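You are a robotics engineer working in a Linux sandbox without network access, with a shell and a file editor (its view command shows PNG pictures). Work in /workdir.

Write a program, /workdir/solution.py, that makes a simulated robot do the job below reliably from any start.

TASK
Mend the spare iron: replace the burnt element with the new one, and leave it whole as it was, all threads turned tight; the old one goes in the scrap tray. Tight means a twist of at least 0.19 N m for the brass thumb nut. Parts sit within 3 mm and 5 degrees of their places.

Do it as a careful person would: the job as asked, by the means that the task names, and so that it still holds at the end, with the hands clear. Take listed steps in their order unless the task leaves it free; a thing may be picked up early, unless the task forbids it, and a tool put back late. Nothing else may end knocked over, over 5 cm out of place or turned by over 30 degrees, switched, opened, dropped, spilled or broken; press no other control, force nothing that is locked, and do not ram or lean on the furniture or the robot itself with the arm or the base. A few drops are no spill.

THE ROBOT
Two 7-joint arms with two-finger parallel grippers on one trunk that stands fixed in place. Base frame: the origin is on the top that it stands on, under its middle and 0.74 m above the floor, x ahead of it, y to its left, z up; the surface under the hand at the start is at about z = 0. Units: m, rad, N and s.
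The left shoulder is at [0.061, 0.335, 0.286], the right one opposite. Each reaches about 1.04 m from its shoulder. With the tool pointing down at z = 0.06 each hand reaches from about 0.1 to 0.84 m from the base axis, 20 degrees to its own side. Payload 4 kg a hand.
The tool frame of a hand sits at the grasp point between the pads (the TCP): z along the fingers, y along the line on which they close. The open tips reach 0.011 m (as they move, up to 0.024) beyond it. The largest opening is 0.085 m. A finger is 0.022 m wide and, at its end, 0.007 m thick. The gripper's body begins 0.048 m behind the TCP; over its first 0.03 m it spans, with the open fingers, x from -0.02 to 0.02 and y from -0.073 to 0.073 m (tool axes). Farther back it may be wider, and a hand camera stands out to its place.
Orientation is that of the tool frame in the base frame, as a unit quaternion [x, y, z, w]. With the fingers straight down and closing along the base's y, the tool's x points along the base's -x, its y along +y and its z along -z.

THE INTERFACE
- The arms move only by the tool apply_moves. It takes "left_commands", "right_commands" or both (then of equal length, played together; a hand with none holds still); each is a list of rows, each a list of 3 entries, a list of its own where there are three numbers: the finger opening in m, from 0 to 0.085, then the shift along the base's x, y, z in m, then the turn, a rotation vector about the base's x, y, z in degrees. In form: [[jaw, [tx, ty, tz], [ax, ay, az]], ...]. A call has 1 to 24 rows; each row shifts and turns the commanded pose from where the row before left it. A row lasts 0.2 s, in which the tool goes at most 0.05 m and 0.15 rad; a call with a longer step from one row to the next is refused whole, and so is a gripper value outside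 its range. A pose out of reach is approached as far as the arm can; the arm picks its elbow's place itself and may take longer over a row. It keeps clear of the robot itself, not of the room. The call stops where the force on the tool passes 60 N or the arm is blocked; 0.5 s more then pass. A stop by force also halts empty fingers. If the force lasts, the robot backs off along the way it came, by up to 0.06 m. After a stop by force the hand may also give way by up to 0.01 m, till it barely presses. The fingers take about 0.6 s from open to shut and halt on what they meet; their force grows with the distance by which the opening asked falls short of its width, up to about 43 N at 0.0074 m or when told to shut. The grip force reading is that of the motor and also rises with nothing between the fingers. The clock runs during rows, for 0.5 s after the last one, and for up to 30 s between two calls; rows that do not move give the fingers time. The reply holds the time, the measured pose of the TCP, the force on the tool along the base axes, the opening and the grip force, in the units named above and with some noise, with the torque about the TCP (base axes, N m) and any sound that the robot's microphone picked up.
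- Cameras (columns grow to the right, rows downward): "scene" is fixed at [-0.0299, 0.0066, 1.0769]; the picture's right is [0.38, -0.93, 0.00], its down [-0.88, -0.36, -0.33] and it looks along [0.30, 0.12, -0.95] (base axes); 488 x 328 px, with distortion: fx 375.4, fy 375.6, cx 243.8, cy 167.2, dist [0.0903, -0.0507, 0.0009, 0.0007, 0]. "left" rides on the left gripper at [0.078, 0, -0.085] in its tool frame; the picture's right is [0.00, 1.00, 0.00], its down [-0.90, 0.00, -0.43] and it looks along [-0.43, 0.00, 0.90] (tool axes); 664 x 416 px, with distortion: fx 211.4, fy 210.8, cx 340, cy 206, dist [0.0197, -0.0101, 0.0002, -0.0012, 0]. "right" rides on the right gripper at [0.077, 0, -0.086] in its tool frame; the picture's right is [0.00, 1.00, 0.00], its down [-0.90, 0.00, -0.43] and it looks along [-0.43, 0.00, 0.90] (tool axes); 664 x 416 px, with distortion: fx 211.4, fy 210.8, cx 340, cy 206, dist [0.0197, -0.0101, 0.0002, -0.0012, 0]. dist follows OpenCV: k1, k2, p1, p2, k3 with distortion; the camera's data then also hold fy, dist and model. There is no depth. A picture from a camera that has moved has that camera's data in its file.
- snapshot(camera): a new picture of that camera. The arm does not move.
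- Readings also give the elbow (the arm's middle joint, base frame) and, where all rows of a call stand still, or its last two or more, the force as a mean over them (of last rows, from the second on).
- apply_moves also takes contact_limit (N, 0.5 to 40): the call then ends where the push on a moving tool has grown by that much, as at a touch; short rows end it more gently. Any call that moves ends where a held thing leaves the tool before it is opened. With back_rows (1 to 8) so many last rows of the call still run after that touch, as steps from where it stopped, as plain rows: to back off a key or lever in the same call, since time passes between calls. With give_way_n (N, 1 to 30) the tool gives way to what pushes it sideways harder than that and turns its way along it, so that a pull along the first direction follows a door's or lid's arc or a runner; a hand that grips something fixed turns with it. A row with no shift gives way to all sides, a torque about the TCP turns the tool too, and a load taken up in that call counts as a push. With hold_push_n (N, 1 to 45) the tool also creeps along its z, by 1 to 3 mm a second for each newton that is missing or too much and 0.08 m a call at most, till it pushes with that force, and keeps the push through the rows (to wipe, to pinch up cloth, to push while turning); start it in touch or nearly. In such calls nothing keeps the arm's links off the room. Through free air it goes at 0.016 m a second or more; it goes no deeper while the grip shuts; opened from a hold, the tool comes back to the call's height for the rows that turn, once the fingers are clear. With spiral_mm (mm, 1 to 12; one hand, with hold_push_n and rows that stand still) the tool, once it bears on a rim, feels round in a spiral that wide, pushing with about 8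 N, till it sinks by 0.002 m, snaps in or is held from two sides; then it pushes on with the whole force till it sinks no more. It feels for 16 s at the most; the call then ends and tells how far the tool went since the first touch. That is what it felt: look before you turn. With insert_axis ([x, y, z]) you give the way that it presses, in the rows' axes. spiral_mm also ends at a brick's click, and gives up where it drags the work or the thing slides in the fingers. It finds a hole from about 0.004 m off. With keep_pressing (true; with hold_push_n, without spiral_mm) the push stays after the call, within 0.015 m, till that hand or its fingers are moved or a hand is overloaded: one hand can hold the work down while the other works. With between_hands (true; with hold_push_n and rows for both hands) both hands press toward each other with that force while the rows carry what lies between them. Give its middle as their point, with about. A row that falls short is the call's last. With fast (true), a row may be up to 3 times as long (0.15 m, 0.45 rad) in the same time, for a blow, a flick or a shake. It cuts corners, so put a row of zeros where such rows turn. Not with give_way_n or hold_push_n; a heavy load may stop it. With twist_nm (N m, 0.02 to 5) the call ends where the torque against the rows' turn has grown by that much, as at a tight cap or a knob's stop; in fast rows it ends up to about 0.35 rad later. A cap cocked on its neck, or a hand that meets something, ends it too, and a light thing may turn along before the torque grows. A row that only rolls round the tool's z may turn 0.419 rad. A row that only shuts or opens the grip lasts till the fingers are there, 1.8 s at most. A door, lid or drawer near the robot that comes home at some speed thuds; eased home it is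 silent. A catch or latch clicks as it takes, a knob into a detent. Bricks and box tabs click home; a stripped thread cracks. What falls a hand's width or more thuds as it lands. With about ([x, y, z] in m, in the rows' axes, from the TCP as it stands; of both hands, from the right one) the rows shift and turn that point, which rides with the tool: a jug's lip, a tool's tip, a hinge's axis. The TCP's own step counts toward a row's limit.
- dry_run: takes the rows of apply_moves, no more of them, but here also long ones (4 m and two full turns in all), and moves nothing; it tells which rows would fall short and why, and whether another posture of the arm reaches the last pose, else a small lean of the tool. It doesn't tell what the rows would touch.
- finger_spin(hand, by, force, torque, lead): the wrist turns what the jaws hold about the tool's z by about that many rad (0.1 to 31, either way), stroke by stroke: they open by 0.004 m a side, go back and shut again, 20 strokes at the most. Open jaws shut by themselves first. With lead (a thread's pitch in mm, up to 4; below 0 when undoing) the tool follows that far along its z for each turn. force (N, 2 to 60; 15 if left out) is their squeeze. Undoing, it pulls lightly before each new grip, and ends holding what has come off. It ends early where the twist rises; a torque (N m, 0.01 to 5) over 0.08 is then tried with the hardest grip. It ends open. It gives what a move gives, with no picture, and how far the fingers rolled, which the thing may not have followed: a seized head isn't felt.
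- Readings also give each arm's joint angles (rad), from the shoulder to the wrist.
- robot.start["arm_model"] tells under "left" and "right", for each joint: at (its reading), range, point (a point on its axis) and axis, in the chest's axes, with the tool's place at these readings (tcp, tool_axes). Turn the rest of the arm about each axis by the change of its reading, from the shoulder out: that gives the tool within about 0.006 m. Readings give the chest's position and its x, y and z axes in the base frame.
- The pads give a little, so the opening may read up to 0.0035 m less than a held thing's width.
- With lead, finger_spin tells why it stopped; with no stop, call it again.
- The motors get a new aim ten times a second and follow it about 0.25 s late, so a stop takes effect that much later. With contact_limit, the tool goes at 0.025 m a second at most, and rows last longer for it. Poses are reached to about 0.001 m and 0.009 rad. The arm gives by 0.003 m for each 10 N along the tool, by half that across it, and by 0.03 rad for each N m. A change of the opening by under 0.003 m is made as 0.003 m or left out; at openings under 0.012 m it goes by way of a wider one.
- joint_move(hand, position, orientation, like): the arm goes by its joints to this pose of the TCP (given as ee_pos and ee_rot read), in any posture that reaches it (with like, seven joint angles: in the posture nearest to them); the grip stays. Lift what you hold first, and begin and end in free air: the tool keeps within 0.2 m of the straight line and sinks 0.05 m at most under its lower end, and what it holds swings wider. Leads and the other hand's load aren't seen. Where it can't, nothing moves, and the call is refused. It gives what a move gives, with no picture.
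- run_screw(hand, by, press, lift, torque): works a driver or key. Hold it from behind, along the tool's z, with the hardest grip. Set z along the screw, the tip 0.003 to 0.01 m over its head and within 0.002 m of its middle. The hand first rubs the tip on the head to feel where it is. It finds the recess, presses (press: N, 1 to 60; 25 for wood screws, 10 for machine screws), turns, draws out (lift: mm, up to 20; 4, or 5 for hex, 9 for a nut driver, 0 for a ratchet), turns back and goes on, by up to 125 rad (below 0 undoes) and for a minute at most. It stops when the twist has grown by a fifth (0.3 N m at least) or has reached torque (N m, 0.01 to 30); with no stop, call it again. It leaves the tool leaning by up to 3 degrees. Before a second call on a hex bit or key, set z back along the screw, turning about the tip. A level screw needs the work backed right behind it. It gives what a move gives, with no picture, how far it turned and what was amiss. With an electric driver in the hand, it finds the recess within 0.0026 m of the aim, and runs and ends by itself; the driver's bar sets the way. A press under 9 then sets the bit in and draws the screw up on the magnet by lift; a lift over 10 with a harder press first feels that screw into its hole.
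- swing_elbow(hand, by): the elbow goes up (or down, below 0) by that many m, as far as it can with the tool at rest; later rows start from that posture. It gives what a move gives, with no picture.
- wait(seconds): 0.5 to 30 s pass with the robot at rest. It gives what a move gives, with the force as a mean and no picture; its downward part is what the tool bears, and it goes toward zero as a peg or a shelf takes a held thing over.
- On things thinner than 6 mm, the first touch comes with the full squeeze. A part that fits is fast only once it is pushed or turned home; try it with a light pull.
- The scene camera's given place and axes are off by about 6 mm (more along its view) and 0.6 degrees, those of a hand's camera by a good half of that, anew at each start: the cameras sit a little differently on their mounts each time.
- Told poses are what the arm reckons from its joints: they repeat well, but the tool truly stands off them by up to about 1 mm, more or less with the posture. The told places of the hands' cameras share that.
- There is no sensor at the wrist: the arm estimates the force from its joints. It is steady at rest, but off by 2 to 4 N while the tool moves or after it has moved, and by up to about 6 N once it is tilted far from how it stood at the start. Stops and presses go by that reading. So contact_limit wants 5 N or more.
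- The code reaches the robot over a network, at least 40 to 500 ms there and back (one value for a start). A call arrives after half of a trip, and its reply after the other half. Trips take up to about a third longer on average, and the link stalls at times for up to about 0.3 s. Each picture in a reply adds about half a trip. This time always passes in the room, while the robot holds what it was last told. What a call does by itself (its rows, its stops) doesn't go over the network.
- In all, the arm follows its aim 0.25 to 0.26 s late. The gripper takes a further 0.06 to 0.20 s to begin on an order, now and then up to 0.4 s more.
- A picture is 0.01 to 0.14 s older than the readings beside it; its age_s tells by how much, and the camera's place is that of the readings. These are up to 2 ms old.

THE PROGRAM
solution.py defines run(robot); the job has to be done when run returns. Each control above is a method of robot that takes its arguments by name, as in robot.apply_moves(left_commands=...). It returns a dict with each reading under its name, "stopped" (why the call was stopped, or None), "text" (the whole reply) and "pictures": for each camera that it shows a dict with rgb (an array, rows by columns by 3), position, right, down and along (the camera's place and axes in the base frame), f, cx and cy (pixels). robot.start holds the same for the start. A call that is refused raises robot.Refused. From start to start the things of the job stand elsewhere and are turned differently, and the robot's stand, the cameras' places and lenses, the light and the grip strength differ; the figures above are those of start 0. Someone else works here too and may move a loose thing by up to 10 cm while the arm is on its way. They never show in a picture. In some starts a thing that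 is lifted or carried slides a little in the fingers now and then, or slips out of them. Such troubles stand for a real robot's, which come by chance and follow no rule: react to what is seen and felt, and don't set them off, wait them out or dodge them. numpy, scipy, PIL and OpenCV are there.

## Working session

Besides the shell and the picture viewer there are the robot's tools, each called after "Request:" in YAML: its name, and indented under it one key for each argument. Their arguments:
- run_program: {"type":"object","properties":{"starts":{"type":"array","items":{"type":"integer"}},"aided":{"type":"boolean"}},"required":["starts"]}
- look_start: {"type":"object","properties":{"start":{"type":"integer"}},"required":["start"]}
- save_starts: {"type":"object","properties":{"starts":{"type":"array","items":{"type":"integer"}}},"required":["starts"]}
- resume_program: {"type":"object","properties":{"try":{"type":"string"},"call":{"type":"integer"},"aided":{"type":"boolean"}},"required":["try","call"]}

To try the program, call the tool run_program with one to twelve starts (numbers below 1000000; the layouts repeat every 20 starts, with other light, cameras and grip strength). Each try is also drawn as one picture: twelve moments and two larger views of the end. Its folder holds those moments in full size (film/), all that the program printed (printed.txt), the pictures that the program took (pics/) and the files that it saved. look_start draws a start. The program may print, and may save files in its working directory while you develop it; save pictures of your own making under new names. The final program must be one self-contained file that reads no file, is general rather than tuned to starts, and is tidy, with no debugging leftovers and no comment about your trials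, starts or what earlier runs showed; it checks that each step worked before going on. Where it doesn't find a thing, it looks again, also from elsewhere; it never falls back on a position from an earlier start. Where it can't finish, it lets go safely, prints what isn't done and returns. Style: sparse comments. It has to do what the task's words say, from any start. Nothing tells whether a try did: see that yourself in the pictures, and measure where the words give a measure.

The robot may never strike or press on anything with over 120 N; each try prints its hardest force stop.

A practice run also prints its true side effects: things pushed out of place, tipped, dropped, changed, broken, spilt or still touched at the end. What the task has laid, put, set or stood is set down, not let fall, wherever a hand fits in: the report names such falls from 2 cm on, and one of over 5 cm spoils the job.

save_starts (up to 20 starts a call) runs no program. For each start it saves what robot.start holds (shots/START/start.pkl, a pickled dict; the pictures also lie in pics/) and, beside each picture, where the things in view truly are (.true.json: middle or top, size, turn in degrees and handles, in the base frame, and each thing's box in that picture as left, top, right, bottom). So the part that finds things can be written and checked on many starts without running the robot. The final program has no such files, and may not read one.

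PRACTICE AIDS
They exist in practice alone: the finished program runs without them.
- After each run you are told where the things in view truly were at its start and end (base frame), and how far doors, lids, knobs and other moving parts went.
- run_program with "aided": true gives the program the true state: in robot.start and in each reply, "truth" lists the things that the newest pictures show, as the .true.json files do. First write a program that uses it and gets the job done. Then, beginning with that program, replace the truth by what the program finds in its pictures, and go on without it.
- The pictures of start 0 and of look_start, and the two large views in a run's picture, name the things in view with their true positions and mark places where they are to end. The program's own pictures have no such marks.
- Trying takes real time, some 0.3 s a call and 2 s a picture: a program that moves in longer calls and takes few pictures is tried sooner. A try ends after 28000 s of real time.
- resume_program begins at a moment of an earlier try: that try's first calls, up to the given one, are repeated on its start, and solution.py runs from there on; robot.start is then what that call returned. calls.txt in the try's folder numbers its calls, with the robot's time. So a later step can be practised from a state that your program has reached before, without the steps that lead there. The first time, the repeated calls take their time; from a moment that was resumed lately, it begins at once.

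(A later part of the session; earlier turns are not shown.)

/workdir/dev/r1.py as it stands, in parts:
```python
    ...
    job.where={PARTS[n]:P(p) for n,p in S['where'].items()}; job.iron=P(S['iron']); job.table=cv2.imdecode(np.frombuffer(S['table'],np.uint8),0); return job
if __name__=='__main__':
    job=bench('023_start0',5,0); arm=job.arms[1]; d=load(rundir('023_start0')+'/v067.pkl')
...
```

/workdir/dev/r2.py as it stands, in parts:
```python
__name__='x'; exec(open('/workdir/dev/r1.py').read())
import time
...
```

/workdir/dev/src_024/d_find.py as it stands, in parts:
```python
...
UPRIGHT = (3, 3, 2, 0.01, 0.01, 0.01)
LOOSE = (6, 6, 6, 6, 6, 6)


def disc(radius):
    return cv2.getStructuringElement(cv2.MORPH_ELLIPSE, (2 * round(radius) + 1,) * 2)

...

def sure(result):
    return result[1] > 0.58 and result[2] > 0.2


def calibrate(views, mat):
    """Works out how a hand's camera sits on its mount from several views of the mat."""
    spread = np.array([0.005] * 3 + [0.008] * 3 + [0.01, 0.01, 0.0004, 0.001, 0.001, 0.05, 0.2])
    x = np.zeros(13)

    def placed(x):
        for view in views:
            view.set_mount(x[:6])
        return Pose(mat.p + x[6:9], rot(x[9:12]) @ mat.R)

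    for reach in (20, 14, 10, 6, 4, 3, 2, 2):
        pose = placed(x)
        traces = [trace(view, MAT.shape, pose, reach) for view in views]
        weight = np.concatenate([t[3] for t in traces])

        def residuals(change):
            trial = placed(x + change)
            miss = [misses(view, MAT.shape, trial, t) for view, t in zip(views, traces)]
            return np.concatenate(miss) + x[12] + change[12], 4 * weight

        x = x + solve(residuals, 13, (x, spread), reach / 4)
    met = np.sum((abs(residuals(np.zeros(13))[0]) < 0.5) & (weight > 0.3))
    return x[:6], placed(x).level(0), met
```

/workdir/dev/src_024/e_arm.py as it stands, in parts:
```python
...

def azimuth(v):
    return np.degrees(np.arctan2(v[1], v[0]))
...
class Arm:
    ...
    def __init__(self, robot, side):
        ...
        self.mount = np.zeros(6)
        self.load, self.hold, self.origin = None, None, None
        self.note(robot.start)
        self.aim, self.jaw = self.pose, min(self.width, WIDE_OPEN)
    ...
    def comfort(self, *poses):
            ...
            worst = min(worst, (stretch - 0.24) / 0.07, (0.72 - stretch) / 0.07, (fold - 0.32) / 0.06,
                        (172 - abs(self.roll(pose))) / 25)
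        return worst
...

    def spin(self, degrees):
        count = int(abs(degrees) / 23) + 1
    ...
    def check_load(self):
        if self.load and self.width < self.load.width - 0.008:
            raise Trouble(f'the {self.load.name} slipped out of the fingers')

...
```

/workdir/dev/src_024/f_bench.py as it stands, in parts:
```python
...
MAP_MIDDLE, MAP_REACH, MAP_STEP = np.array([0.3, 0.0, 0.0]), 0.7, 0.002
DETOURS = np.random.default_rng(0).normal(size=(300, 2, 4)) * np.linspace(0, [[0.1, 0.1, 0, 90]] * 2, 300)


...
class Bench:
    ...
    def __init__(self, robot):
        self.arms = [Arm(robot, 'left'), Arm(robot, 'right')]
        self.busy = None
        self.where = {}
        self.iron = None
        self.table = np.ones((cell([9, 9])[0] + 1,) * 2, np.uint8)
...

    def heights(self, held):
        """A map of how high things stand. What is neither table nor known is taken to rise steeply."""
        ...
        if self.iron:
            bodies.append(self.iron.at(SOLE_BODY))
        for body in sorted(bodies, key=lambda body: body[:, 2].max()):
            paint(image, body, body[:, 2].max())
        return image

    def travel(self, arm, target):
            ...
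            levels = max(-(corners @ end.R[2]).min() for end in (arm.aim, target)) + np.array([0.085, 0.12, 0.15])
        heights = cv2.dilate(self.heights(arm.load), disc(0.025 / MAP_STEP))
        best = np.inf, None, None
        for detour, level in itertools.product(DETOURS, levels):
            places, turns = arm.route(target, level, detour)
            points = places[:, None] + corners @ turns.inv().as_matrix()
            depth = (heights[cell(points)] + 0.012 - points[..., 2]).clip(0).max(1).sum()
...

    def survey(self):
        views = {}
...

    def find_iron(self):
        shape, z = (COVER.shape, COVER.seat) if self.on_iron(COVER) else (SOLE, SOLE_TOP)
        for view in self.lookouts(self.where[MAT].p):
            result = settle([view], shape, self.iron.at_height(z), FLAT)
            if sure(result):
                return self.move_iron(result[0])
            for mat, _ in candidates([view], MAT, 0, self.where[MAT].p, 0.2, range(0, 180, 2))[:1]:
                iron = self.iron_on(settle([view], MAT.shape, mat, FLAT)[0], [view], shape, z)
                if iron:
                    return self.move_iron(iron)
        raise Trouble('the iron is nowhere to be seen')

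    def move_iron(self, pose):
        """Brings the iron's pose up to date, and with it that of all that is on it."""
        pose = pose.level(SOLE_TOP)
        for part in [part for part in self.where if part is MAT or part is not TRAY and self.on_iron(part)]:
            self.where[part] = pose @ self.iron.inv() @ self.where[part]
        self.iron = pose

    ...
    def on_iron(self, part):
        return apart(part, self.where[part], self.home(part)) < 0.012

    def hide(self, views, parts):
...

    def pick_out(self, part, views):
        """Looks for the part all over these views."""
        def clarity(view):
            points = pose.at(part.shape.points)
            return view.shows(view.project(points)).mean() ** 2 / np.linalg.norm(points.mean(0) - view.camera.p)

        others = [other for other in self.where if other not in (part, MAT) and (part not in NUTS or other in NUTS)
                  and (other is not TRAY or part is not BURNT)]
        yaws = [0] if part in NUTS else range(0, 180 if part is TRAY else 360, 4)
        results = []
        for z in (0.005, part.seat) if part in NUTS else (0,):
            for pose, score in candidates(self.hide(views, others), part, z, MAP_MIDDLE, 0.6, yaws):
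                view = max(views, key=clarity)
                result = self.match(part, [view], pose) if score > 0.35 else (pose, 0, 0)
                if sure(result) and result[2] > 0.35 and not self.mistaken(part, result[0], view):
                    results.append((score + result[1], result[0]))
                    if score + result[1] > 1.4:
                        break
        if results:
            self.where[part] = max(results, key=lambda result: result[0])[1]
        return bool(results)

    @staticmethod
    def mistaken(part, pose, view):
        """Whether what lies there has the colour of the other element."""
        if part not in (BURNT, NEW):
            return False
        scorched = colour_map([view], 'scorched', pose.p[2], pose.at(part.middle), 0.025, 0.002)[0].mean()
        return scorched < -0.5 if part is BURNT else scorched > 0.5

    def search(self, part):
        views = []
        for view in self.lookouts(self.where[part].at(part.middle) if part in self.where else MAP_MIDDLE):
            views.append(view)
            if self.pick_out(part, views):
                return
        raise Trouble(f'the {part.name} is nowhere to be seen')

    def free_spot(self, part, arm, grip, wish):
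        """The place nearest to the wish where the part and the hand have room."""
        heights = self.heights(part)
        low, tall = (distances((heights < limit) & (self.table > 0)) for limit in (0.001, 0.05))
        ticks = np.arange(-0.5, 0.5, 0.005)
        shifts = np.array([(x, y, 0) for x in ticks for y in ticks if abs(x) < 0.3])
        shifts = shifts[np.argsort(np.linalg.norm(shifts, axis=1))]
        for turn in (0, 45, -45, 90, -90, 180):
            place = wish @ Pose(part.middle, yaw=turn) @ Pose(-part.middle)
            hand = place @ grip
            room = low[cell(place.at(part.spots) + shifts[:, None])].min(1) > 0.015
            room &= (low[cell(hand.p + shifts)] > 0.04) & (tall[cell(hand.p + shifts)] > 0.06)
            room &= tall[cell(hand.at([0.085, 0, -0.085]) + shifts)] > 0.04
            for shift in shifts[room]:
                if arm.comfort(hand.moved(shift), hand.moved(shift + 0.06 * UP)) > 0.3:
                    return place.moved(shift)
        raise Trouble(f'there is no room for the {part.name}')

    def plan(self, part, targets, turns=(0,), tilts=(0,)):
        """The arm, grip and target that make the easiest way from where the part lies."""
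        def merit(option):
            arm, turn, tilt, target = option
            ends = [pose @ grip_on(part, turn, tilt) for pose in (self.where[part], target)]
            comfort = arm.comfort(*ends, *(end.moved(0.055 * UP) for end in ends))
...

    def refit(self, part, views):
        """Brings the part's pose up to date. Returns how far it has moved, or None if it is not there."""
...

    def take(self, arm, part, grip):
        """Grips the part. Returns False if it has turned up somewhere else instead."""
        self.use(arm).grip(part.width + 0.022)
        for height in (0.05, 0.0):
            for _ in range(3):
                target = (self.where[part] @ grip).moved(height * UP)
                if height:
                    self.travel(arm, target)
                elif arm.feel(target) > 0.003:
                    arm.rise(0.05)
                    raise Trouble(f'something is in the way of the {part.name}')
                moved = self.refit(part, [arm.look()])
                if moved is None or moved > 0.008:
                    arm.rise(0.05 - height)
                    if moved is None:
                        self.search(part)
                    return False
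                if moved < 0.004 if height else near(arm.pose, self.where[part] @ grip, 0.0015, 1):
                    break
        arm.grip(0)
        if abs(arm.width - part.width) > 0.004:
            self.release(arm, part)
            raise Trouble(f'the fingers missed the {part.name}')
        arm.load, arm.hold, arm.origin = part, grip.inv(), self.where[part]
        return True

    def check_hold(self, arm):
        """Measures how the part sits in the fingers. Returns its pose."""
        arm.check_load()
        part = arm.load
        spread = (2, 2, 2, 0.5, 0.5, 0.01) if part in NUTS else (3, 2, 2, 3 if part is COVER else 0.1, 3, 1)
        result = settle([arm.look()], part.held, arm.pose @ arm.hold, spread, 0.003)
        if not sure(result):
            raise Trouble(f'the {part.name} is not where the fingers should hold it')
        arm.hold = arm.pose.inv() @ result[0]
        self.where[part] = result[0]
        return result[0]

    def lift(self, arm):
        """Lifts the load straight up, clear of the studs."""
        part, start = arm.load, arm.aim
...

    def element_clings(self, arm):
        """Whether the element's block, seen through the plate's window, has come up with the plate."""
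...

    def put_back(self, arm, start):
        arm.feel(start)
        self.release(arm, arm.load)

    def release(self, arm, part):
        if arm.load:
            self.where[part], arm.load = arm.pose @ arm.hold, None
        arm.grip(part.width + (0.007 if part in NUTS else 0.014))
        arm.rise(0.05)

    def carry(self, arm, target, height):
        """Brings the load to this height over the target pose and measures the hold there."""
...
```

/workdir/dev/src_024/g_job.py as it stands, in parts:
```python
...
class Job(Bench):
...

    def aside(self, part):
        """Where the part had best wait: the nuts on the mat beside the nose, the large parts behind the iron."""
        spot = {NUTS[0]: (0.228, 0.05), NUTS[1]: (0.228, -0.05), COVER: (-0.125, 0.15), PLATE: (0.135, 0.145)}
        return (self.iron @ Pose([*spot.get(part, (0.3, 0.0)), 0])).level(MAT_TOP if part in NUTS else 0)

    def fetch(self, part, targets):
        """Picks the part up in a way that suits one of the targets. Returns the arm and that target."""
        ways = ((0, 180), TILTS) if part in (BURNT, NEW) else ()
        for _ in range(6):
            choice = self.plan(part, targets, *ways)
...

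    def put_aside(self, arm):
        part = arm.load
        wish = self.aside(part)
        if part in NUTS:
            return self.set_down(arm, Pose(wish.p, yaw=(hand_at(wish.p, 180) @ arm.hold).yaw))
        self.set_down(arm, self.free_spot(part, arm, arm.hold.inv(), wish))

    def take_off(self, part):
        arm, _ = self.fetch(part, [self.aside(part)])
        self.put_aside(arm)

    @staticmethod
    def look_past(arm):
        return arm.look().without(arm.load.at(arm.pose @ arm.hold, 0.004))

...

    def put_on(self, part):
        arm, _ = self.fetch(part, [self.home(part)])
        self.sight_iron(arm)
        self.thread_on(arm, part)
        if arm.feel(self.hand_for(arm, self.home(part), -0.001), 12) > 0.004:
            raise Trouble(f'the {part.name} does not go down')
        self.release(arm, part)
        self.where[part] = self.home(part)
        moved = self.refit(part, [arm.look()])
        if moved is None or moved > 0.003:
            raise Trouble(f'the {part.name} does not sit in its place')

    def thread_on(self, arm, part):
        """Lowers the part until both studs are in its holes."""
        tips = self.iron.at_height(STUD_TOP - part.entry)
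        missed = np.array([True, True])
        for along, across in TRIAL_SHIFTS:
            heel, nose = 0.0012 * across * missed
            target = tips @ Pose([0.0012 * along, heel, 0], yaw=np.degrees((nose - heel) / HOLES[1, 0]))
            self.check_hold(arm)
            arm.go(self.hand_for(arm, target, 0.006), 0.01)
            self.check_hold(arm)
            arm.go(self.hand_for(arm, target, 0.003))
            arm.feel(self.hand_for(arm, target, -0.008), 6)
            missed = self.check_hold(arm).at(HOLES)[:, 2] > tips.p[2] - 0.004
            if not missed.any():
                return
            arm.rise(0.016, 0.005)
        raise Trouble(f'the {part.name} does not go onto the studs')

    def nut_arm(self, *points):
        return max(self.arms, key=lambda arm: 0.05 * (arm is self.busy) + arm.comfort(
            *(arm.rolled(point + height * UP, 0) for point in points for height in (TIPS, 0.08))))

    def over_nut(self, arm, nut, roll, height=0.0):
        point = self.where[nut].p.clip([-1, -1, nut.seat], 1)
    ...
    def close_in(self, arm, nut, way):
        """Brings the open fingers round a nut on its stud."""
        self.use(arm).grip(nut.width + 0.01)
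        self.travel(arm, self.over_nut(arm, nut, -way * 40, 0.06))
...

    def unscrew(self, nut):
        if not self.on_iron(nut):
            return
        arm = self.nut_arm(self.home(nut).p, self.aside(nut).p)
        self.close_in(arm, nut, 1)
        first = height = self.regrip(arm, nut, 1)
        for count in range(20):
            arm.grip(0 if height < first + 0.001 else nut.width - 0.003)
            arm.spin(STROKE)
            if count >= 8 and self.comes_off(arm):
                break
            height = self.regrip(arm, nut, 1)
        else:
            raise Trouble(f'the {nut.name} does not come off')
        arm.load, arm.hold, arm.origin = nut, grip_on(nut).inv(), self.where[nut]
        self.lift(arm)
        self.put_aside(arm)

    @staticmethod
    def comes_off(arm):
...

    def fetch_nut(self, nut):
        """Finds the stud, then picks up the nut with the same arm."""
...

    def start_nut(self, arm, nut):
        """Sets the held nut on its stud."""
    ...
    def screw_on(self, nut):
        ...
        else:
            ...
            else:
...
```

```bash
cd /workdir && python - <<'E'
import sys; sys.path.insert(0,'dev')
from ed import *
# ---------------- parts
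swap('c', "class Part:", "def element(name):", '''class Part:
    """What a thing looks like and how it is held.

    Its patches, at the height face, pass the test named by colour, and a rim round them does not.
    The fingers take its last body, their tips ending at grip. On the iron its underside rests at seat,
    and the studs enter its holes at entry.
    """

    def __init__(self, name, shape, footprint, top, colour, face, patches=None, rim=10, held=None, bodies=(),
                 grip=(0, 0, 0), seat=0.0, entry=0):
        self.name, self.shape, self.held = name, shape, held or shape
        self.bodies = [prism(footprint, 0, top), *bodies]
        self.footprint = self.bodies[0][:len(footprint)]
        self.middle = (self.footprint.max(0) + self.footprint.min(0)) / 2
        self.border = stroke(footprint, 0, step=6)[0][::2]
        self.spots = np.vstack([self.border, (self.border[::2] + self.middle) / 2, self.footprint[len(footprint) // 2]])
        self.radius = np.linalg.norm(self.footprint - self.middle, axis=1).max()
        self.colour, self.face, self.rim = colour, face * MM, rim * MM
        self.patches = [np.array([(x, y, 0) for x, y in patch]) * MM for patch in patches or [footprint]]
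        self.grip, self.seat, self.entry = np.array(grip) * MM, seat, entry * MM

    def at(self, pose, swell=0.0):
        return [pose.at(body + swell * unit(body - body.mean(0))) for body in self.bodies]

    def girth(self, grip):
        """How wide the fingers find it in this grip."""
        return np.ptp(self.bodies[-1] @ grip.R[:, 1])


def frame(x, y, width, low, high):
    """Four bars round a rectangle."""
    return [prism(box(*sorted((a * x, b * (x - width * (a == b)))), *sorted((c * y, d * (y - width * (c == d))))), low, high)
            for a, b, c, d in ((1, 1, -1, 1), (-1, -1, -1, 1), (-1, 1, 1, 1), (-1, 1, -1, -1))]


''')
swap('c', "def frame(", "def element(name):", '''def frame(x, y, width, low, high):
    """Four bars along the inside of a rectangle."""
    bars = (-x, x, y - width, y), (x - width, x, -y, y)
    return [prism(side * np.array(box(*bar)), low, high) for bar in bars for side in (1, -1)]


''')
sub('c', "rim=20, handle=prism(box(28, 46, -12, 12), 3, 25), grip=(37, 0, 5), width=24, seat=SOLE_TOP)", "rim=20, bodies=[prism(box(28, 46, -12, 12), 3, 25)], grip=(37, 0, 5), seat=SOLE_TOP)")
sub('c', "return Part(name, shape, circle(0, 0, 12.5), 14, 'brass', 12, grip=(0, 0, 4.5), width=24, seat=0.057)", "return Part(name, shape, circle(0, 0, 12.15), 14, 'brass', 12, grip=(0, 0, 4), seat=0.057)")
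sub('c', "box(-150, 150, -75, 75), 8.2, 'green', 8.2, rim=15,", "box(-150, 150, -75, 75), 9, 'green', 8.2, rim=15,")
sub('c', "box(-135, 135, -72.5, 72.5), 28, 'red', 24, rim=15)", "box(-135, 135, -72.5, 72.5), 4, 'red', 24, rim=15, bodies=frame(135, 72.5, 5, 0, 28))")
swap('c', "MAT_RIM = ", "WINDOW = ", "MAT_RIM = frame(152, 77, 4, 5, 9)\n")
sub('c', """handle=prism(box(62, 114, -6, 6), 8, 26),
             grip=(88, 0, 12), width=12, seat""", """bodies=[prism(box(62, 114, -6, 6), 8, 26)],
             grip=(88, 0, 12), seat""")
sub('c', """handle=prism(box(37, 143, -14, 14), 36, 100),
             grip=(90.3, 0, 69), width=23, seat""", """bodies=[prism(box(37, 143, -12, 12), 36, 100)],
             grip=(90.3, 0, 69), seat""")
sub('c', "NUTS = nut('heel nut'), nut('nose nut')", "NUTS = nut('heel nut'), nut('nose nut')\nNUT_WIDTH, NUT_HEAD = 0.024, np.array([0, 0, 0.009])")

# ---------------- finding
sub('d', "def sure(result):\n    return result[1] > 0.58 and result[2] > 0.2\n", '''def sure(result):
    return result[1] > 0.58 and result[2] > 0.15


def edge_distances(view):
    """For each of eight directions, how many pixels each spot is from an edge that runs that way."""
    image = cv2.GaussianBlur(view.rgb, (0, 0), 0.9)
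    dx, dy = (cv2.Sobel(image, cv2.CV_32F, *order) for order in ((1, 0), (0, 1)))
    across = np.arctan2((2 * dx * dy).sum(2), (dx * dx - dy * dy).sum(2)) / 2
    edges = cv2.Canny(image, 14, 28, L2gradient=True) > 0
    return np.array([cv2.distanceTransform(np.uint8(~edges | (abs(np.cos(across - way)) > 0.3)), cv2.DIST_L2, 3)
                     for way in np.arange(8) * np.pi / 8])


def likeness(view, distances, shape, places, turns, tolerance):
    """How well the shape meets the picture's edges in each of many poses."""
    every = len(shape.points) // 110 + 1
    points, tangents, facing = (field[::every] @ turns.inv().as_matrix()
                                for field in (shape.points, shape.tangents, shape.facing))
    sight = view.camera.p - places[:, None] - points
    points += places[:, None] + shape.radius[::every, None] * unit(np.cross(tangents, sight))
    uv = view.project(points)
    du, dv = np.moveaxis(view.project(points + 1e-3 * tangents) - uv, -1, 0)
    u, v = np.moveaxis(uv.round().astype(int).clip(0, np.subtract(view.mask.shape[::-1], 1)), -1, 0)
    off = distances[np.round(np.arctan2(dv, du) * 8 / np.pi).astype(int) % 8, v, u]
    seen = (view.mask[v, u] > 0) & ((sight * facing).sum(2) >= 0)
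    return (seen * (np.exp(-(off / tolerance) ** 2) - 0.3)).sum(1)


def rummage(views, shape, places, turns, spread):
    """Breeds many guessed poses into a few that meet the pictures' edges, and fits these. Returns the fits."""
    def scores(tolerance):
        parts = [slice(k, k + 2000) for k in range(0, len(places), 2000)]
        return sum(np.concatenate([likeness(view, edges, shape, places[k], turns[k], tolerance) for k in parts])
                   for view, edges in zip(views, distances))

    distances, middle = [edge_distances(view) for view in views], shape.points.mean(0)
    best = np.argsort(-scores(4))
    for parents, scale in ((250, 1), (125, 0.7), (60, 0.5), (30, 0.3), (15, 0.2)):
        brood = 3000 // parents
        noise = CHANCE.normal(size=(parents, brood, 6)) * spread * scale
        noise[:, 0] = 0
        index, noise = np.repeat(best[:parents], brood), noise.reshape(-1, 6)
        middles = places[index] + turns[index].apply(middle + noise[:, :3] * MM)
        turns = turns[index] * Rotation.from_rotvec(noise[:, 3:], degrees=True)
        places = middles - turns.apply(middle)
        score = scores(1 + 2 * scale).reshape(parents, brood)
        best = (score.argmax(1) + brood * np.arange(parents))[np.argsort(-score.max(1))]
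    return [fit(views, shape, Pose(places[k], turns[k].as_matrix()), spread, (3, 2, 2)) for k in best]
''')
sub('d', "LOOSE = (6, 6, 6, 6, 6, 6)\n", "LOOSE = (6, 6, 6, 6, 6, 6)\nFALLEN = (4, 4, 4, 7, 3, 2)\nTUMBLED = (2, 2, 2, 12, 12, 0.01)\nCHANCE = np.random.default_rng(0)\n")

# ---------------- arms
sub('e', "def azimuth(v):", '''def hand_points(opening):
    """Corners of the gripper, its camera and the wrist, in the tool frame."""
    wrist = [(x, y, z) for z in (-0.1, -0.15, -0.2, -0.25) for x, y in circle(0, 0, 0.048, 6)]
    camera = [(x, y, -0.07) for x in (0.06, 0.1) for y in (-0.025, 0, 0.025)]
    return np.vstack([*gripper_bodies(opening), wrist, camera])


def resting(nut, hold):
    """The most upright pose on the table in which a nut held like this can be let go, and its drawbacks."""
    options = []
    for tilt in range(-30, 61, 5):
        hand = hand_at(STILL, 0, tilt)
        pose = hand @ hold
        floor, attitude = nut.at(pose)[0][:, 2].min(), 90 * round(pose.tilt / 90)
        overlap = max(0, floor + 0.0015 - hand.at([[-0.011, 0, TIPS], [0.011, 0, TIPS]])[:, 2].min())
        options.append((pose.moved(-floor * UP),
                        attitude / 90 + abs(pose.tilt - attitude) / 10 + overlap / MM + abs(tilt) / 600))
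    return min(options, key=lambda option: option[1])


def nut_grips():
    """Grips across a nut's rim from any side and by its faces, each with its worth."""
    ways = [hand_at(NUT_HEAD, 0, tilt) for tilt in range(0, 360, 15)]
    ways += [Pose(0.007 * UP, rot([side * np.pi / 2, 0, 0]) @ DOWN) for side in (1, -1)]
    head = NUT_HEAD + np.outer(np.linspace(-0.005, 0.005, 11), UP)
    for way, x, z in itertools.product(ways, (0, -3, 3, -6, 6), (5, 3, 1)):
        grip = way @ Pose([x * MM, 0, z * MM - TIPS])
        across, _, deep = grip.inv().at(head).T
        covered = np.clip(np.minimum(0.011 - abs(across), TIPS - deep) / 0.003, 0, 1).mean()
        if covered > 0.4:
            yield grip, 0.8 * covered - 0.02 * abs(x) - resting(NUTS[0], grip.inv())[1]


def azimuth(v):''')
sub('e', "        self.load, self.hold, self.origin = None, None, None\n", "        self.load, self.hold, self.girth = None, None, None\n")
sub('e', "                        (172 - abs(self.roll(pose))) / 25)", "                        (172 - abs(self.roll(pose)) - 2 * max(0, 160 - pose.tilt)) / 25)")
sub('e', """        if self.load and self.width < self.load.width - 0.008:
            raise Trouble(f'the {self.load.name} slipped out of the fingers')""", """        if self.load and abs(self.width - self.girth) > 0.006:
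            raise Trouble(f'the {self.load.name} slipped')""")
sub('e', "    def spin(self, degrees):", """    def back_off(self, distance):
        self.glide(line(self.aim, self.aim @ Pose([0, 0, -distance]), 0.02))

    def spin(self, degrees):""")

# ---------------- bench
sub('f', "DETOURS = np.random.default_rng(0).normal(size=(300, 2, 4)) * np.linspace(0, [[0.1, 0.1, 0, 90]] * 2, 300)\n",
 "DETOURS = CHANCE.normal(size=(300, 2, 4)) * np.linspace(0, [[0.1, 0.1, 0, 90]] * 2, 300)\nNUT_GRIPS = list(nut_grips())\n")
sub('f', "        self.busy = None\n        self.where = {}", "        self.busy = None\n        self.lost = None\n        self.where = {}")
sub('f', "def heights(self, held):", "def heights(self, held=None, margin=0.0):")
sub('f', "            bodies.append(self.iron.at(SOLE_BODY))\n", "            bodies += [self.iron.at(body) for body in SOLE_BODIES]\n")
sub('f', "            paint(image, body, body[:, 2].max())\n        return image\n", "            paint(image, body, body[:, 2].max())\n        return cv2.dilate(image, disc(margin / MAP_STEP))\n")
sub('f', """        heights = cv2.dilate(self.heights(arm.load), disc(0.025 / MAP_STEP))
        best = np.inf, None, None
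        for detour, level in itertools.product(DETOURS, levels):
            places, turns = arm.route(target, level, detour)
""", """        heights = self.heights(arm.load, 0.025)
        best = np.inf, None, None
        for k, level in sorted(itertools.product(range(len(DETOURS)), levels), key=lambda way: way[0] + 2500 * way[1]):
            places, turns = arm.route(target, level, DETOURS[k])
""")
sub('f', "    def survey(self):", '''    def handiest(self, *points):
        """The arm that works best at all these points."""
        return max(self.arms, key=lambda arm: 0.05 * (arm is self.busy) + arm.comfort(
            *(arm.rolled(point + height * UP, 0) for point in points for height in (TIPS, 0.08))))

    def look_round(self, point, height):
        """Views of a point from three sides, from this height over it or as much more as keeps the hand clear."""
        arm, views = self.use(self.handiest(point)), []
        arm.grip(WIDE_OPEN)
        heights = self.heights(margin=0.02)
        for roll in (-115, 0, 115):
            hand = arm.eased(arm.rolled(point + height * UP, roll))
            points = hand.at(hand_points(WIDE_OPEN))
            self.travel(arm, hand.moved(np.clip(heights[cell(points)] + 0.015 - points[:, 2], 0, 0.12).max() * UP))
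            views.append(arm.look())
        return views

    def survey(self):''')
swap('f', "    def find_iron(self):", "    def move_iron(self, pose):", '''    def find_iron(self):
        shape, z = (COVER.shape, COVER.seat) if self.on_iron(COVER) else (SOLE, SOLE_TOP)
        for view in self.lookouts(self.iron.at(COVER.middle)):
            result = settle([view], shape, self.iron.at_height(z), FLAT)
            if not sure(result):
                turns = Rotation.from_rotvec(np.outer(CHANCE.normal(self.iron.yaw, 15, 20000), UP), degrees=True)
                middles = self.iron.at_height(z).at(COVER.middle + CHANCE.uniform(-0.11, 0.11, (20000, 3)) * [1, 1, 0])
                results = rummage([view], shape, middles - turns.apply(COVER.middle), turns, FLAT)
                result = max(results, key=lambda result: result[1] * min(result[2], 0.4))
            if sure(result):
                mat = self.where[MAT]
                self.move_iron(result[0])
                if self.refit(MAT, [view]) is None:
                    self.where[MAT] = mat
                return
        raise Trouble('the iron is nowhere to be seen')

''')
sub('f', "        return apart(part, self.where[part], self.home(part)) < 0.012\n", "        return apart(part, self.where[part], self.home(part)) < 0.012 and self.where[part].tilt < 20\n")
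swap('f', "    def pick_out(self, part, views):", "    @staticmethod\n    def mistaken", '''    def pick_out(self, part, views):
        """Looks for the part lying flat, all over these views."""
        def clarity(view):
            points = pose.at(part.shape.points)
            return view.shows(view.project(points)).mean() ** 2 / np.linalg.norm(points.mean(0) - view.camera.p)

        others = [other for other in self.where if other not in (part, MAT) and (other is not TRAY or part is not BURNT)]
        yaws = range(0, 180 if part is TRAY else 360, 4)
        results = []
        for pose, score in candidates(self.hide(views, others), part, 0, MAP_MIDDLE, 0.6, yaws):
            view = max(views, key=clarity)
            result = self.match(part, [view], pose) if score > 0.35 else (pose, 0, 0)
            if sure(result) and result[2] > 0.35 and not self.mistaken(part, result[0], view):
                results.append((score + result[1], result[0]))
                if score + result[1] > 1.4:
                    break
        if results:
            self.where[part] = max(results, key=lambda result: result[0])[1]
        return bool(results)

    def make_out(self, part, views):
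        """Looks for a large part round its last place, leaning in any way on what is there."""
        def rise(places, turns):
            points = places[:, None] + part.border @ turns.inv().as_matrix()
            return np.quantile(heights[cell(points)] - points[..., 2], 0.97, axis=1)

        heights, last, count = cv2.erode(self.heights(part), disc(1)), self.where[part], 20000
        angles = CHANCE.normal(size=(count, 3)) * [10, 10, 35] * np.outer(CHANCE.random(count), [0, 1, 1])
        angles[:, 0] = CHANCE.normal(last.yaw, 10, count)
        turns = Rotation.from_euler('ZYX', angles.clip([-360, -30, -75], [360, 30, 75]), degrees=True)
        places = last.at(part.middle) + CHANCE.normal(0, 0.025, (count, 3)) - turns.apply(part.middle)
        places[:, 2] += rise(places, turns) + CHANCE.uniform(-0.15, 0.045, count).clip(0)
        results = [result for result in rummage(views, part.shape, places, turns, FALLEN)
                   if rise(result[0].p[None], Rotation.from_matrix(result[0].R[None])) < 0.005]
        result = self.match(part, views, max(results, key=lambda result: result[1])[0]) if results else (None, 0, 0)
        if sure(result):
            self.where[part] = result[0]
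        return sure(result)

    def spot_nut(self, nut, views):
        """Takes a close look at whatever brass these views show."""
        heights, found, tried = self.heights(nut), [], []
        for view in self.hide(views, [other for other in NUTS if other is not nut]):
            for z in (0.005, nut.seat):
                found += [(score, pose.p) for pose, score in candidates([view], nut, z, MAP_MIDDLE, 0.6, [0])
                          if self.table[cell(pose.p)] and (heights[cell(pose.p)] > 0.04) == (z > 0.04)]
        for _, point in sorted(found, key=lambda entry: -entry[0]):
            if len(tried) < 3 and all(np.linalg.norm(point - other) > 0.02 for other in tried):
                tried.append(point)
                if self.inspect(nut, self.look_round(point, 0.08), point):
                    return True
        return False

    def inspect(self, nut, views, point):
        """Works out where exactly a nut lies near the point, and which way up."""
        tilts = CHANCE.choice([0, 90, 90, 180], 12000) + CHANCE.normal(0, 25, 12000) * (CHANCE.random(12000) < 0.4)
        turns = Rotation.from_euler('ZY', np.transpose([CHANCE.uniform(0, 360, 12000), tilts]), degrees=True)
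        places = point + NUT_HEAD + CHANCE.normal(0, 0.007, (12000, 3)) - turns.apply(NUT_HEAD)
        pose = max(rummage(views, nut.shape, places, turns, TUMBLED), key=lambda result: result[1])[0]
        attitude = 90 * round(pose.tilt / 90)
        turn = rot_z(azimuth(pose.R[:, 2])) @ rot_y(attitude if abs(pose.tilt - attitude) < 12 else pose.tilt)
        result = self.match(nut, views, Pose(pose.at(NUT_HEAD), turn) @ Pose(-NUT_HEAD))
        if sure(result):
            self.where[nut] = result[0]
        return sure(result)

''')
swap('f', "    def search(self, part):", "    def plan(self", '''    def search(self, part):
        """Looks for the part round its last place, then all over the table."""
        point = self.where[part].at(part.middle) * [1, 1, 0] if part in self.where else MAP_MIDDLE
        fresh, views, lookouts = self.look_round(point, 0.2), [], self.lookouts(point)
        if part in self.where and part not in (TRAY, *NUTS) and self.make_out(part, fresh):
            return
        while fresh:
            views += fresh
            if self.spot_nut(part, fresh) if part in NUTS else self.pick_out(part, views):
                return
            fresh = list(itertools.islice(lookouts, 1))
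        raise Trouble(f'the {part.name} is nowhere to be seen')

    def free_spot(self, arm, wish, *grips):
        """The place nearest to the wish where the load has room, and so has the hand in this grip and these others."""
        part = arm.load
        heights, low = self.heights(part, 0.012), distances((self.heights(part) < 0.001) & (self.table > 0))
        ticks = np.arange(-0.5, 0.5, 0.005)
        shifts = np.array([(x, y, 0) for x in ticks for y in ticks if abs(x) < 0.3])
        shifts = shifts[np.argsort(np.linalg.norm(shifts, axis=1))]
        for turn in (0, 45, -45, 90, -90, 135, -135, 180):
            place = Pose(wish.at(part.middle), yaw=turn) @ Pose(-wish.at(part.middle)) @ wish
            hands = [place @ grip for grip in (arm.hold.inv(), *grips)]
            points = np.vstack([hand.at(hand_points(arm.girth + 0.022)) for hand in hands])
            room = shifts[low[cell(place.at(part.spots) + shifts[:, None])].min(1) > 0.015]
            for shift in room[np.all(heights[cell(points + room[:, None])] <= (points[:, 2] - 0.01).clip(0), 1)]:
                if arm.comfort(*(hand.moved(shift + z * UP) for hand in hands for z in (0, 0.06))) > 0.3:
                    return place.moved(shift)
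        raise Trouble(f'there is no room for the {part.name}')

''')
swap('f', "    @staticmethod\n    def match(", "    def refit(", '''    def plan_nut(self, nut, handy):
        """The arm and grip, with room for the fingers, that best let the nut be stood upright."""
        def merit(option):
            grip, worth, arm = option
            hand = self.where[nut] @ grip
            points = hand.at(hand_points(nut.girth(grip) + 0.012))
            clash = sum(cost * np.any(heights[cell(points)] + 0.0025 > points[:, 2]) for heights, cost in maps)
            return (worth - clash + 4 * min(0.4, arm.comfort(hand, hand.moved(0.055 * UP))) + 0.3 * (arm is handy)
                    + hand.tilt / 600 - abs(arm.roll(hand)) / 2000)

        maps = [(self.heights(nut, margin), cost) for margin, cost in ((0, 4), (0.002, 1.2), (0.006, 0.15))]
        grips = [(Pose(STILL, turn) @ grip, worth) for turn in map(rot_z, range(0, 360, 15)) for grip, worth in NUT_GRIPS]
        grip, _, arm = max(((grip, worth, arm) for grip, worth in grips if (self.where[nut] @ grip).tilt > 148
                            for arm in self.arms), key=merit)
        return arm, grip

    @staticmethod
    def match(part, views, pose):
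        """Fits the part as it was, or else as leaning otherwise. Returns what fit does."""
        if part in NUTS:
            return settle(views, part.shape, pose, UPRIGHT)
        if part is COVER:
            views = [view.without([pose.at(COVER_BAR)]) for view in views]
        result = settle(views, part.shape, pose, LEVEL)
        if 0.25 < result[1] < 0.7:
            loose = settle(views, part.shape, pose, LOOSE)
            result = loose if loose[1] > result[1] + 0.12 else result
        pose = result[0] if result[0].tilt > 2 else result[0].level(result[0].at(part.grip * [1, 1, 0])[2])
        return pose, *result[1:]

''')
swap('f', "    def take(self, arm, part, grip):", "    def element_clings(", '''    def take(self, arm, part, grip):
        """Grips the part. Returns False if it has turned up somewhere else instead."""
        self.use(arm).grip(part.girth(grip) + (0.012 if part in NUTS else 0.022))
        for distance in (0.05, 0.0):
            for _ in range(3):
                target = self.where[part] @ grip @ Pose([0, 0, -distance])
                if distance:
                    self.travel(arm, target)
                elif arm.feel(target) > 0.003:
                    arm.back_off(0.05)
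                    self.lost = part
                    raise Trouble(f'something is in the way of the {part.name}')
                moved = self.refit(part, [arm.look()])
                if moved is None or moved > 0.008:
                    arm.back_off(0.05 - distance)
                    if moved is None or part in NUTS:
                        self.search(part)
                    return False
                if moved < 0.004 if distance else near(arm.pose, self.where[part] @ grip, 0.0015, 1):
                    break
        arm.grip(0)
        if abs(arm.width - part.girth(grip)) > 0.004:
            arm.grip(part.girth(grip) + 0.012)
            arm.back_off(0.05)
            self.lost = part
            raise Trouble(f'the fingers missed the {part.name}')
        arm.load, arm.hold, arm.girth = part, grip.inv(), arm.width
        return True

    def check_hold(self, arm):
        """Measures how the part sits in the fingers. Returns its pose."""
        arm.check_load()
        part, view = arm.load, arm.look()
        if part in NUTS:
            spread = (2, 2, 2, 0.5, 0.5, 0.01)
        else:
            spread = (3, 2, 2, 3 if part is COVER else 0.1, 3, 1)
            view = view.without(self.where[MAT].at(bar) for bar in MAT_RIM)
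        result = settle([view], part.held, arm.pose @ arm.hold, spread, 0.003)
        if not sure(result):
            raise Trouble(f'the {part.name} is not where the fingers should hold it')
        arm.hold = arm.pose.inv() @ result[0]
        self.where[part] = result[0]
        return result[0]

    def clearing(self, arm):
        """How far the load has to rise to clear the studs, or else what it lies on."""
        body = arm.load.at(arm.pose @ arm.hold)[0]
        by_studs = np.linalg.norm((self.iron.at(HOLES)[:, None] - body)[..., :2], axis=2).min() < 0.05
        return (STUD_TOP + 0.015 if by_studs else 0.04) - body[:, 2].min()

    def lift(self, arm):
        part, start, height = arm.load, arm.aim, max(0.018, self.clearing(arm))
        covers = part is PLATE and self.on_iron(part)
        if arm.feel(start.moved(0.015 * UP), 20) > 0.003:
            self.put_back(arm, start)
            raise Trouble(f'the {part.name} is stuck')
        if covers and self.element_clings(arm):
            self.put_back(arm, start)
            raise Trouble(f'the element clings to the {part.name}')
        arm.rise(height - 0.015, 0.008)
        self.check_hold(arm)

''')
swap('f', "    def put_back(self, arm, start):", "    def carry(", '''    def put_back(self, arm, start):
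        arm.feel(start)
        self.release(arm)

    def release(self, arm):
        part, arm.load = arm.load, None
        self.where[part] = arm.pose @ arm.hold
        arm.grip(arm.width + (0.008 if part in NUTS else 0.014))
        arm.back_off(0.05)

''')
sub('f', "        self.release(arm, part)\n        self.where[part] = target\n        if self.refit(part, [arm.look()]) is None:", "        self.release(arm)\n        self.where[part] = target\n        if target.tilt > 20 or arm.pose.tilt < 140 or self.refit(part, [arm.look()]) is None:")

# ---------------- job
swap('g', "    def aside(self, part):", "    def fetch(self", '''    def aside(self, part):
        """Where the part had best wait: the nuts on the mat beside the nose, the large parts behind the iron."""
        if part not in NUTS:
            return (self.iron @ Pose([*{COVER: (-0.125, 0.15), PLATE: (0.135, 0.145)}.get(part, (0.3, 0)), 0])).level(0)
        other = self.where[NUTS[part is NUTS[0]]]
        spots = [(self.iron @ Pose([0.228, y, 0])).level(MAT_TOP) for y in (0.05, -0.05)]
        return max(spots, key=lambda spot: min(0.07, gap(spot, other)[0]))

''')
swap('g', "    def put_aside(self, arm):", "    def take_off(", '''    def put_aside(self, arm):
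        """Sets the load down out of the way; a nut comes to lie as upright as the grip allows."""
        part, grips = arm.load, []
        wish = self.aside(part)
        if part in NUTS:
            rest = resting(part, arm.hold)[0]
            if rest.tilt < 20 and (rest @ arm.hold.inv()).tilt > 170:
                return self.set_down(arm, Pose(wish.p, yaw=(hand_at(wish.p, 180) @ arm.hold).yaw))
            if rest.tilt > 20:
                grips.append(rest.inv() @ hand_at(rest.at(NUT_HEAD), 0, -30) @ Pose([0, 0, -TIPS]))
            wish = Pose([0.42, wish.p[1], 0], yaw=180) @ rest.moved(-rest.p * [1, 1, 0])
        self.set_down(arm, self.free_spot(arm, wish, *grips))

''')
swap('g', "    def put_on(self, part):", "    def over_nut(", '''    def put_on(self, part):
        arm, _ = self.fetch(part, [self.home(part)])
        self.sight_iron(arm)
        place = self.iron
        for ledge, shift in ((STUD_TOP, 0.0012), (SHANK_TOP, 0.0007)):
            place = self.get_past(arm, place.at_height(ledge - part.entry), shift)
        if arm.feel(self.hand_for(arm, place.at_height(part.seat), -0.001), 12) > 0.004:
            raise Trouble(f'the {part.name} does not go down')
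        self.release(arm)
        view = arm.look()
        self.where[part] = self.home(part)
        moved = self.refit(part, [view])
        if moved is None or moved > 0.003 or part is not COVER and not sure(fit([view], SOLE, self.iron, LEVEL)):
            self.lost = part
            raise Trouble(f'the {part.name} does not sit in its place')

    def get_past(self, arm, ledge, shift):
        """Lowers the load past a ledge of both studs, trying a little to each side if it catches. Returns where it fits."""
        caught = np.array([True, True])
        self.check_hold(arm)
        for along, across in TRIAL_SHIFTS:
            heel, nose = shift * across * caught
            target = ledge @ Pose([shift * along, heel, 0], yaw=np.degrees((nose - heel) / HOLES[1, 0]))
            arm.go(self.hand_for(arm, target, 0.006), 0.005)
            self.check_hold(arm)
            arm.go(self.hand_for(arm, target, 0.003))
            arm.feel(self.hand_for(arm, target, -0.007), 6)
            caught = self.check_hold(arm).at(HOLES)[:, 2] > ledge.p[2] - 0.0035
            if not caught.any():
                return target
        raise Trouble(f'the {arm.load.name} does not go onto the studs')

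''')
s=open('/workdir/src/g_job.py').read().replace('nut.width','NUT_WIDTH').replace('self.nut_arm(','self.handiest('); open('/workdir/src/g_job.py','w').write(s)
swap('g', "    def unscrew(self, nut):", "    @staticmethod\n    def comes_off", '''    def unscrew(self, nut):
        if not self.on_iron(nut):
            return self.put_aside(self.fetch_nut(nut))
        arm = self.handiest(self.home(nut).p, self.aside(nut).p)
        self.close_in(arm, nut, 1)
        first = height = self.regrip(arm, nut, 1)
        for count in range(20):
            arm.grip(0 if height < first + 0.001 else NUT_WIDTH - 0.003)
            arm.spin(STROKE)
            if (count >= 8 or first > THREAD_TOP - 0.0015) and self.comes_off(arm):
                break
            height = self.regrip(arm, nut, 1)
        else:
            raise Trouble(f'the {nut.name} does not come off')
        arm.load, arm.hold, arm.girth = nut, grip_on(nut).inv(), arm.width
        self.lift(arm)
        self.put_aside(arm)

''')
swap('g', "    def fetch_nut(self, nut):", "    def start_nut(", '''    def fetch_nut(self, nut, for_stud=False):
        """Picks up a loose nut squarely, first turning it over or moving it into the open if need be."""
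        for _ in range(8):
            handy = self.handiest(self.home(nut).p, self.aside(nut).p)
            arm, grip = self.plan_nut(nut, handy)
            ready = arm is handy and grip.tilt > 179 and np.hypot(*grip.p[:2]) < MM
            if ready and for_stud:
                self.sight_stud(self.use(arm), nut)
            if self.take(arm, nut, grip):
                self.lift(arm)
                if ready:
                    return arm
                self.put_aside(arm)
        raise Trouble(f'the {nut.name} could not be picked up')

    def sight_stud(self, arm, nut):
        arm.grip(WIDE_OPEN)
        self.travel(arm, arm.eased(arm.rolled(self.home(nut).p, STROKE / 2).at_height(0.17)))
        if self.refit(COVER, [arm.look()]) is None:
            raise Trouble('the cover cannot be made out')
        self.move_iron(self.where[COVER])
        self.where[COVER] = self.home(COVER)

''')
sub('g', "            arm = self.fetch_nut(nut)\n", "            arm = self.fetch_nut(nut, for_stud=True)\n")
sub('g', "                    return self.release(arm, nut)\n", "                    arm.grip(NUT_WIDTH + 0.007)\n                    return arm.back_off(0.05)\n")
swap('g', "                arm.check_load()\n                arm.rise(max(0.0, STUD_TOP", "def attempt(", '''                arm.check_load()
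                arm.rise(max(0.0, self.clearing(arm)), 0.008)
                self.put_aside(arm)
            except Trouble:
                self.give_up_load(arm)
        arm.grip(max(arm.jaw, min(arm.width + 0.008, WIDE_OPEN)))
        arm.rise(max(0.0, TRAVEL_HEIGHT - arm.aim.p[2]))

    def give_up_load(self, arm):
        """Notes where the load fell, or lowers one that cannot be made out until it touches and lets it go."""
        if arm.load and arm.width > 0.005:
            arm.girth, pose = arm.width, arm.pose @ arm.hold
            spot = self.free_spot(arm, pose.moved(-arm.load.at(pose)[0][:, 2].min() * UP))
            self.travel(arm, self.hand_for(arm, spot, 0.06))
            arm.feel(self.hand_for(arm, spot))
            self.lost = arm.load
            self.release(arm)
        elif arm.load:
            self.where[arm.load] = arm.pose @ arm.hold
            self.lost, arm.load = arm.load, None

    def recover(self):
        self.free_hands()
        if self.lost:
            self.search(self.lost)
            self.lost = None
        elif self.iron:
            self.find_iron()


''')
sub('g', "def attempt(job, name, step, arguments, tries=4):", "def attempt(job, name, step, arguments, tries=7):")
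E
cat > dev/f1.py <<'E'
exec(open('/workdir/dev/r1.py').read().split("if __name__")[0])
import time
print(len(NUT_GRIPS))
job=bench('024_start14',99,14); nut=NUTS[1]; vs=[W('024_start14',n) for n in (48,49)]
t=time.time(); print(job.inspect(nut,vs,np.array([.26,-.09,.005])), ps(job.where[nut]), job.where[nut].R[:,2], job.where[nut].at([0,0,.007]), time.time()-t); print(fit(vs,nut.shape,job.where[nut],UPRIGHT)[1:])
t=time.time(); print(job.inspect(NUTS[0],vs,np.array([.335,-.1,.005])), ps(job.where[NUTS[0]]), time.time()-t); print(fit(vs,nut.shape,job.where[NUTS[0]],UPRIGHT)[1:])
t=time.time(); arm,grip=job.plan_nut(nut,job.arms[0]); hand=job.where[nut]@grip; print(arm.side,'grip',ps(grip),'hand',ps(hand),nut.girth(grip),time.time()-t)
r=resting(nut,grip.inv()); print(ps(r[0]),r[1],ps(r[0]@grip))
arm2,grip2=job.plan_nut(NUTS[0],job.arms[0]); print(arm2.side,'grip',ps(grip2),'hand',ps(job.where[NUTS[0]]@grip2))
arm.load,arm.hold,arm.girth=nut,grip.inv(),.024
job.set_down=lambda a,t:print('set',ps(t),ps(t@grip),a.roll(t@grip),a.wrist(t@grip)); t=time.time(); job.put_aside(arm); print(time.time()-t)
tile([draw(v,[(nut.shape,job.where[n]) for n in NUTS],4,(240,90,400,190)) for v in vs[:1]]+[draw(vs[1],[(nut.shape,job.where[n]) for n in NUTS],4,(200,120,360,220))],2)
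E
python dev/f1.py
```

```text
342
True (249.4 -95.5 21.1 y7.78 t90.00) [ 0.991  0.135 -0.   ] [ 0.256 -0.095  0.021] 1.3628218173980713
(np.float32(0.65243506), 0.37058823529411766)
True (330.7 -105.3 8.4 y-104.59 t0.00) 1.0532960891723633
(np.float32(0.9159595), 0.40294117647058825)
left grip (-16.9 0.0 -7.7 y-0.00 t60.00) hand (241.7 -96.6 38.0 y7.78 t150.00) 0.024776065144462137 0.2565183639526367
(7.7 0.0 12.4 y-0.00 t90.00) 1.0500000000000043 (0.0 0.0 29.3 y-0.00 t150.00)
left grip (0.0 0.0 28.0 y-135.00 t180.00) hand (330.7 -105.3 36.4 y120.41 t180.00)
set (390.0 -106.1 12.4 y180.00 t90.00) (397.7 -106.1 29.3 y180.00 t150.00) 41.51955141188907 [ 0.493 -0.436  0.011]
0.15511584281921387
```

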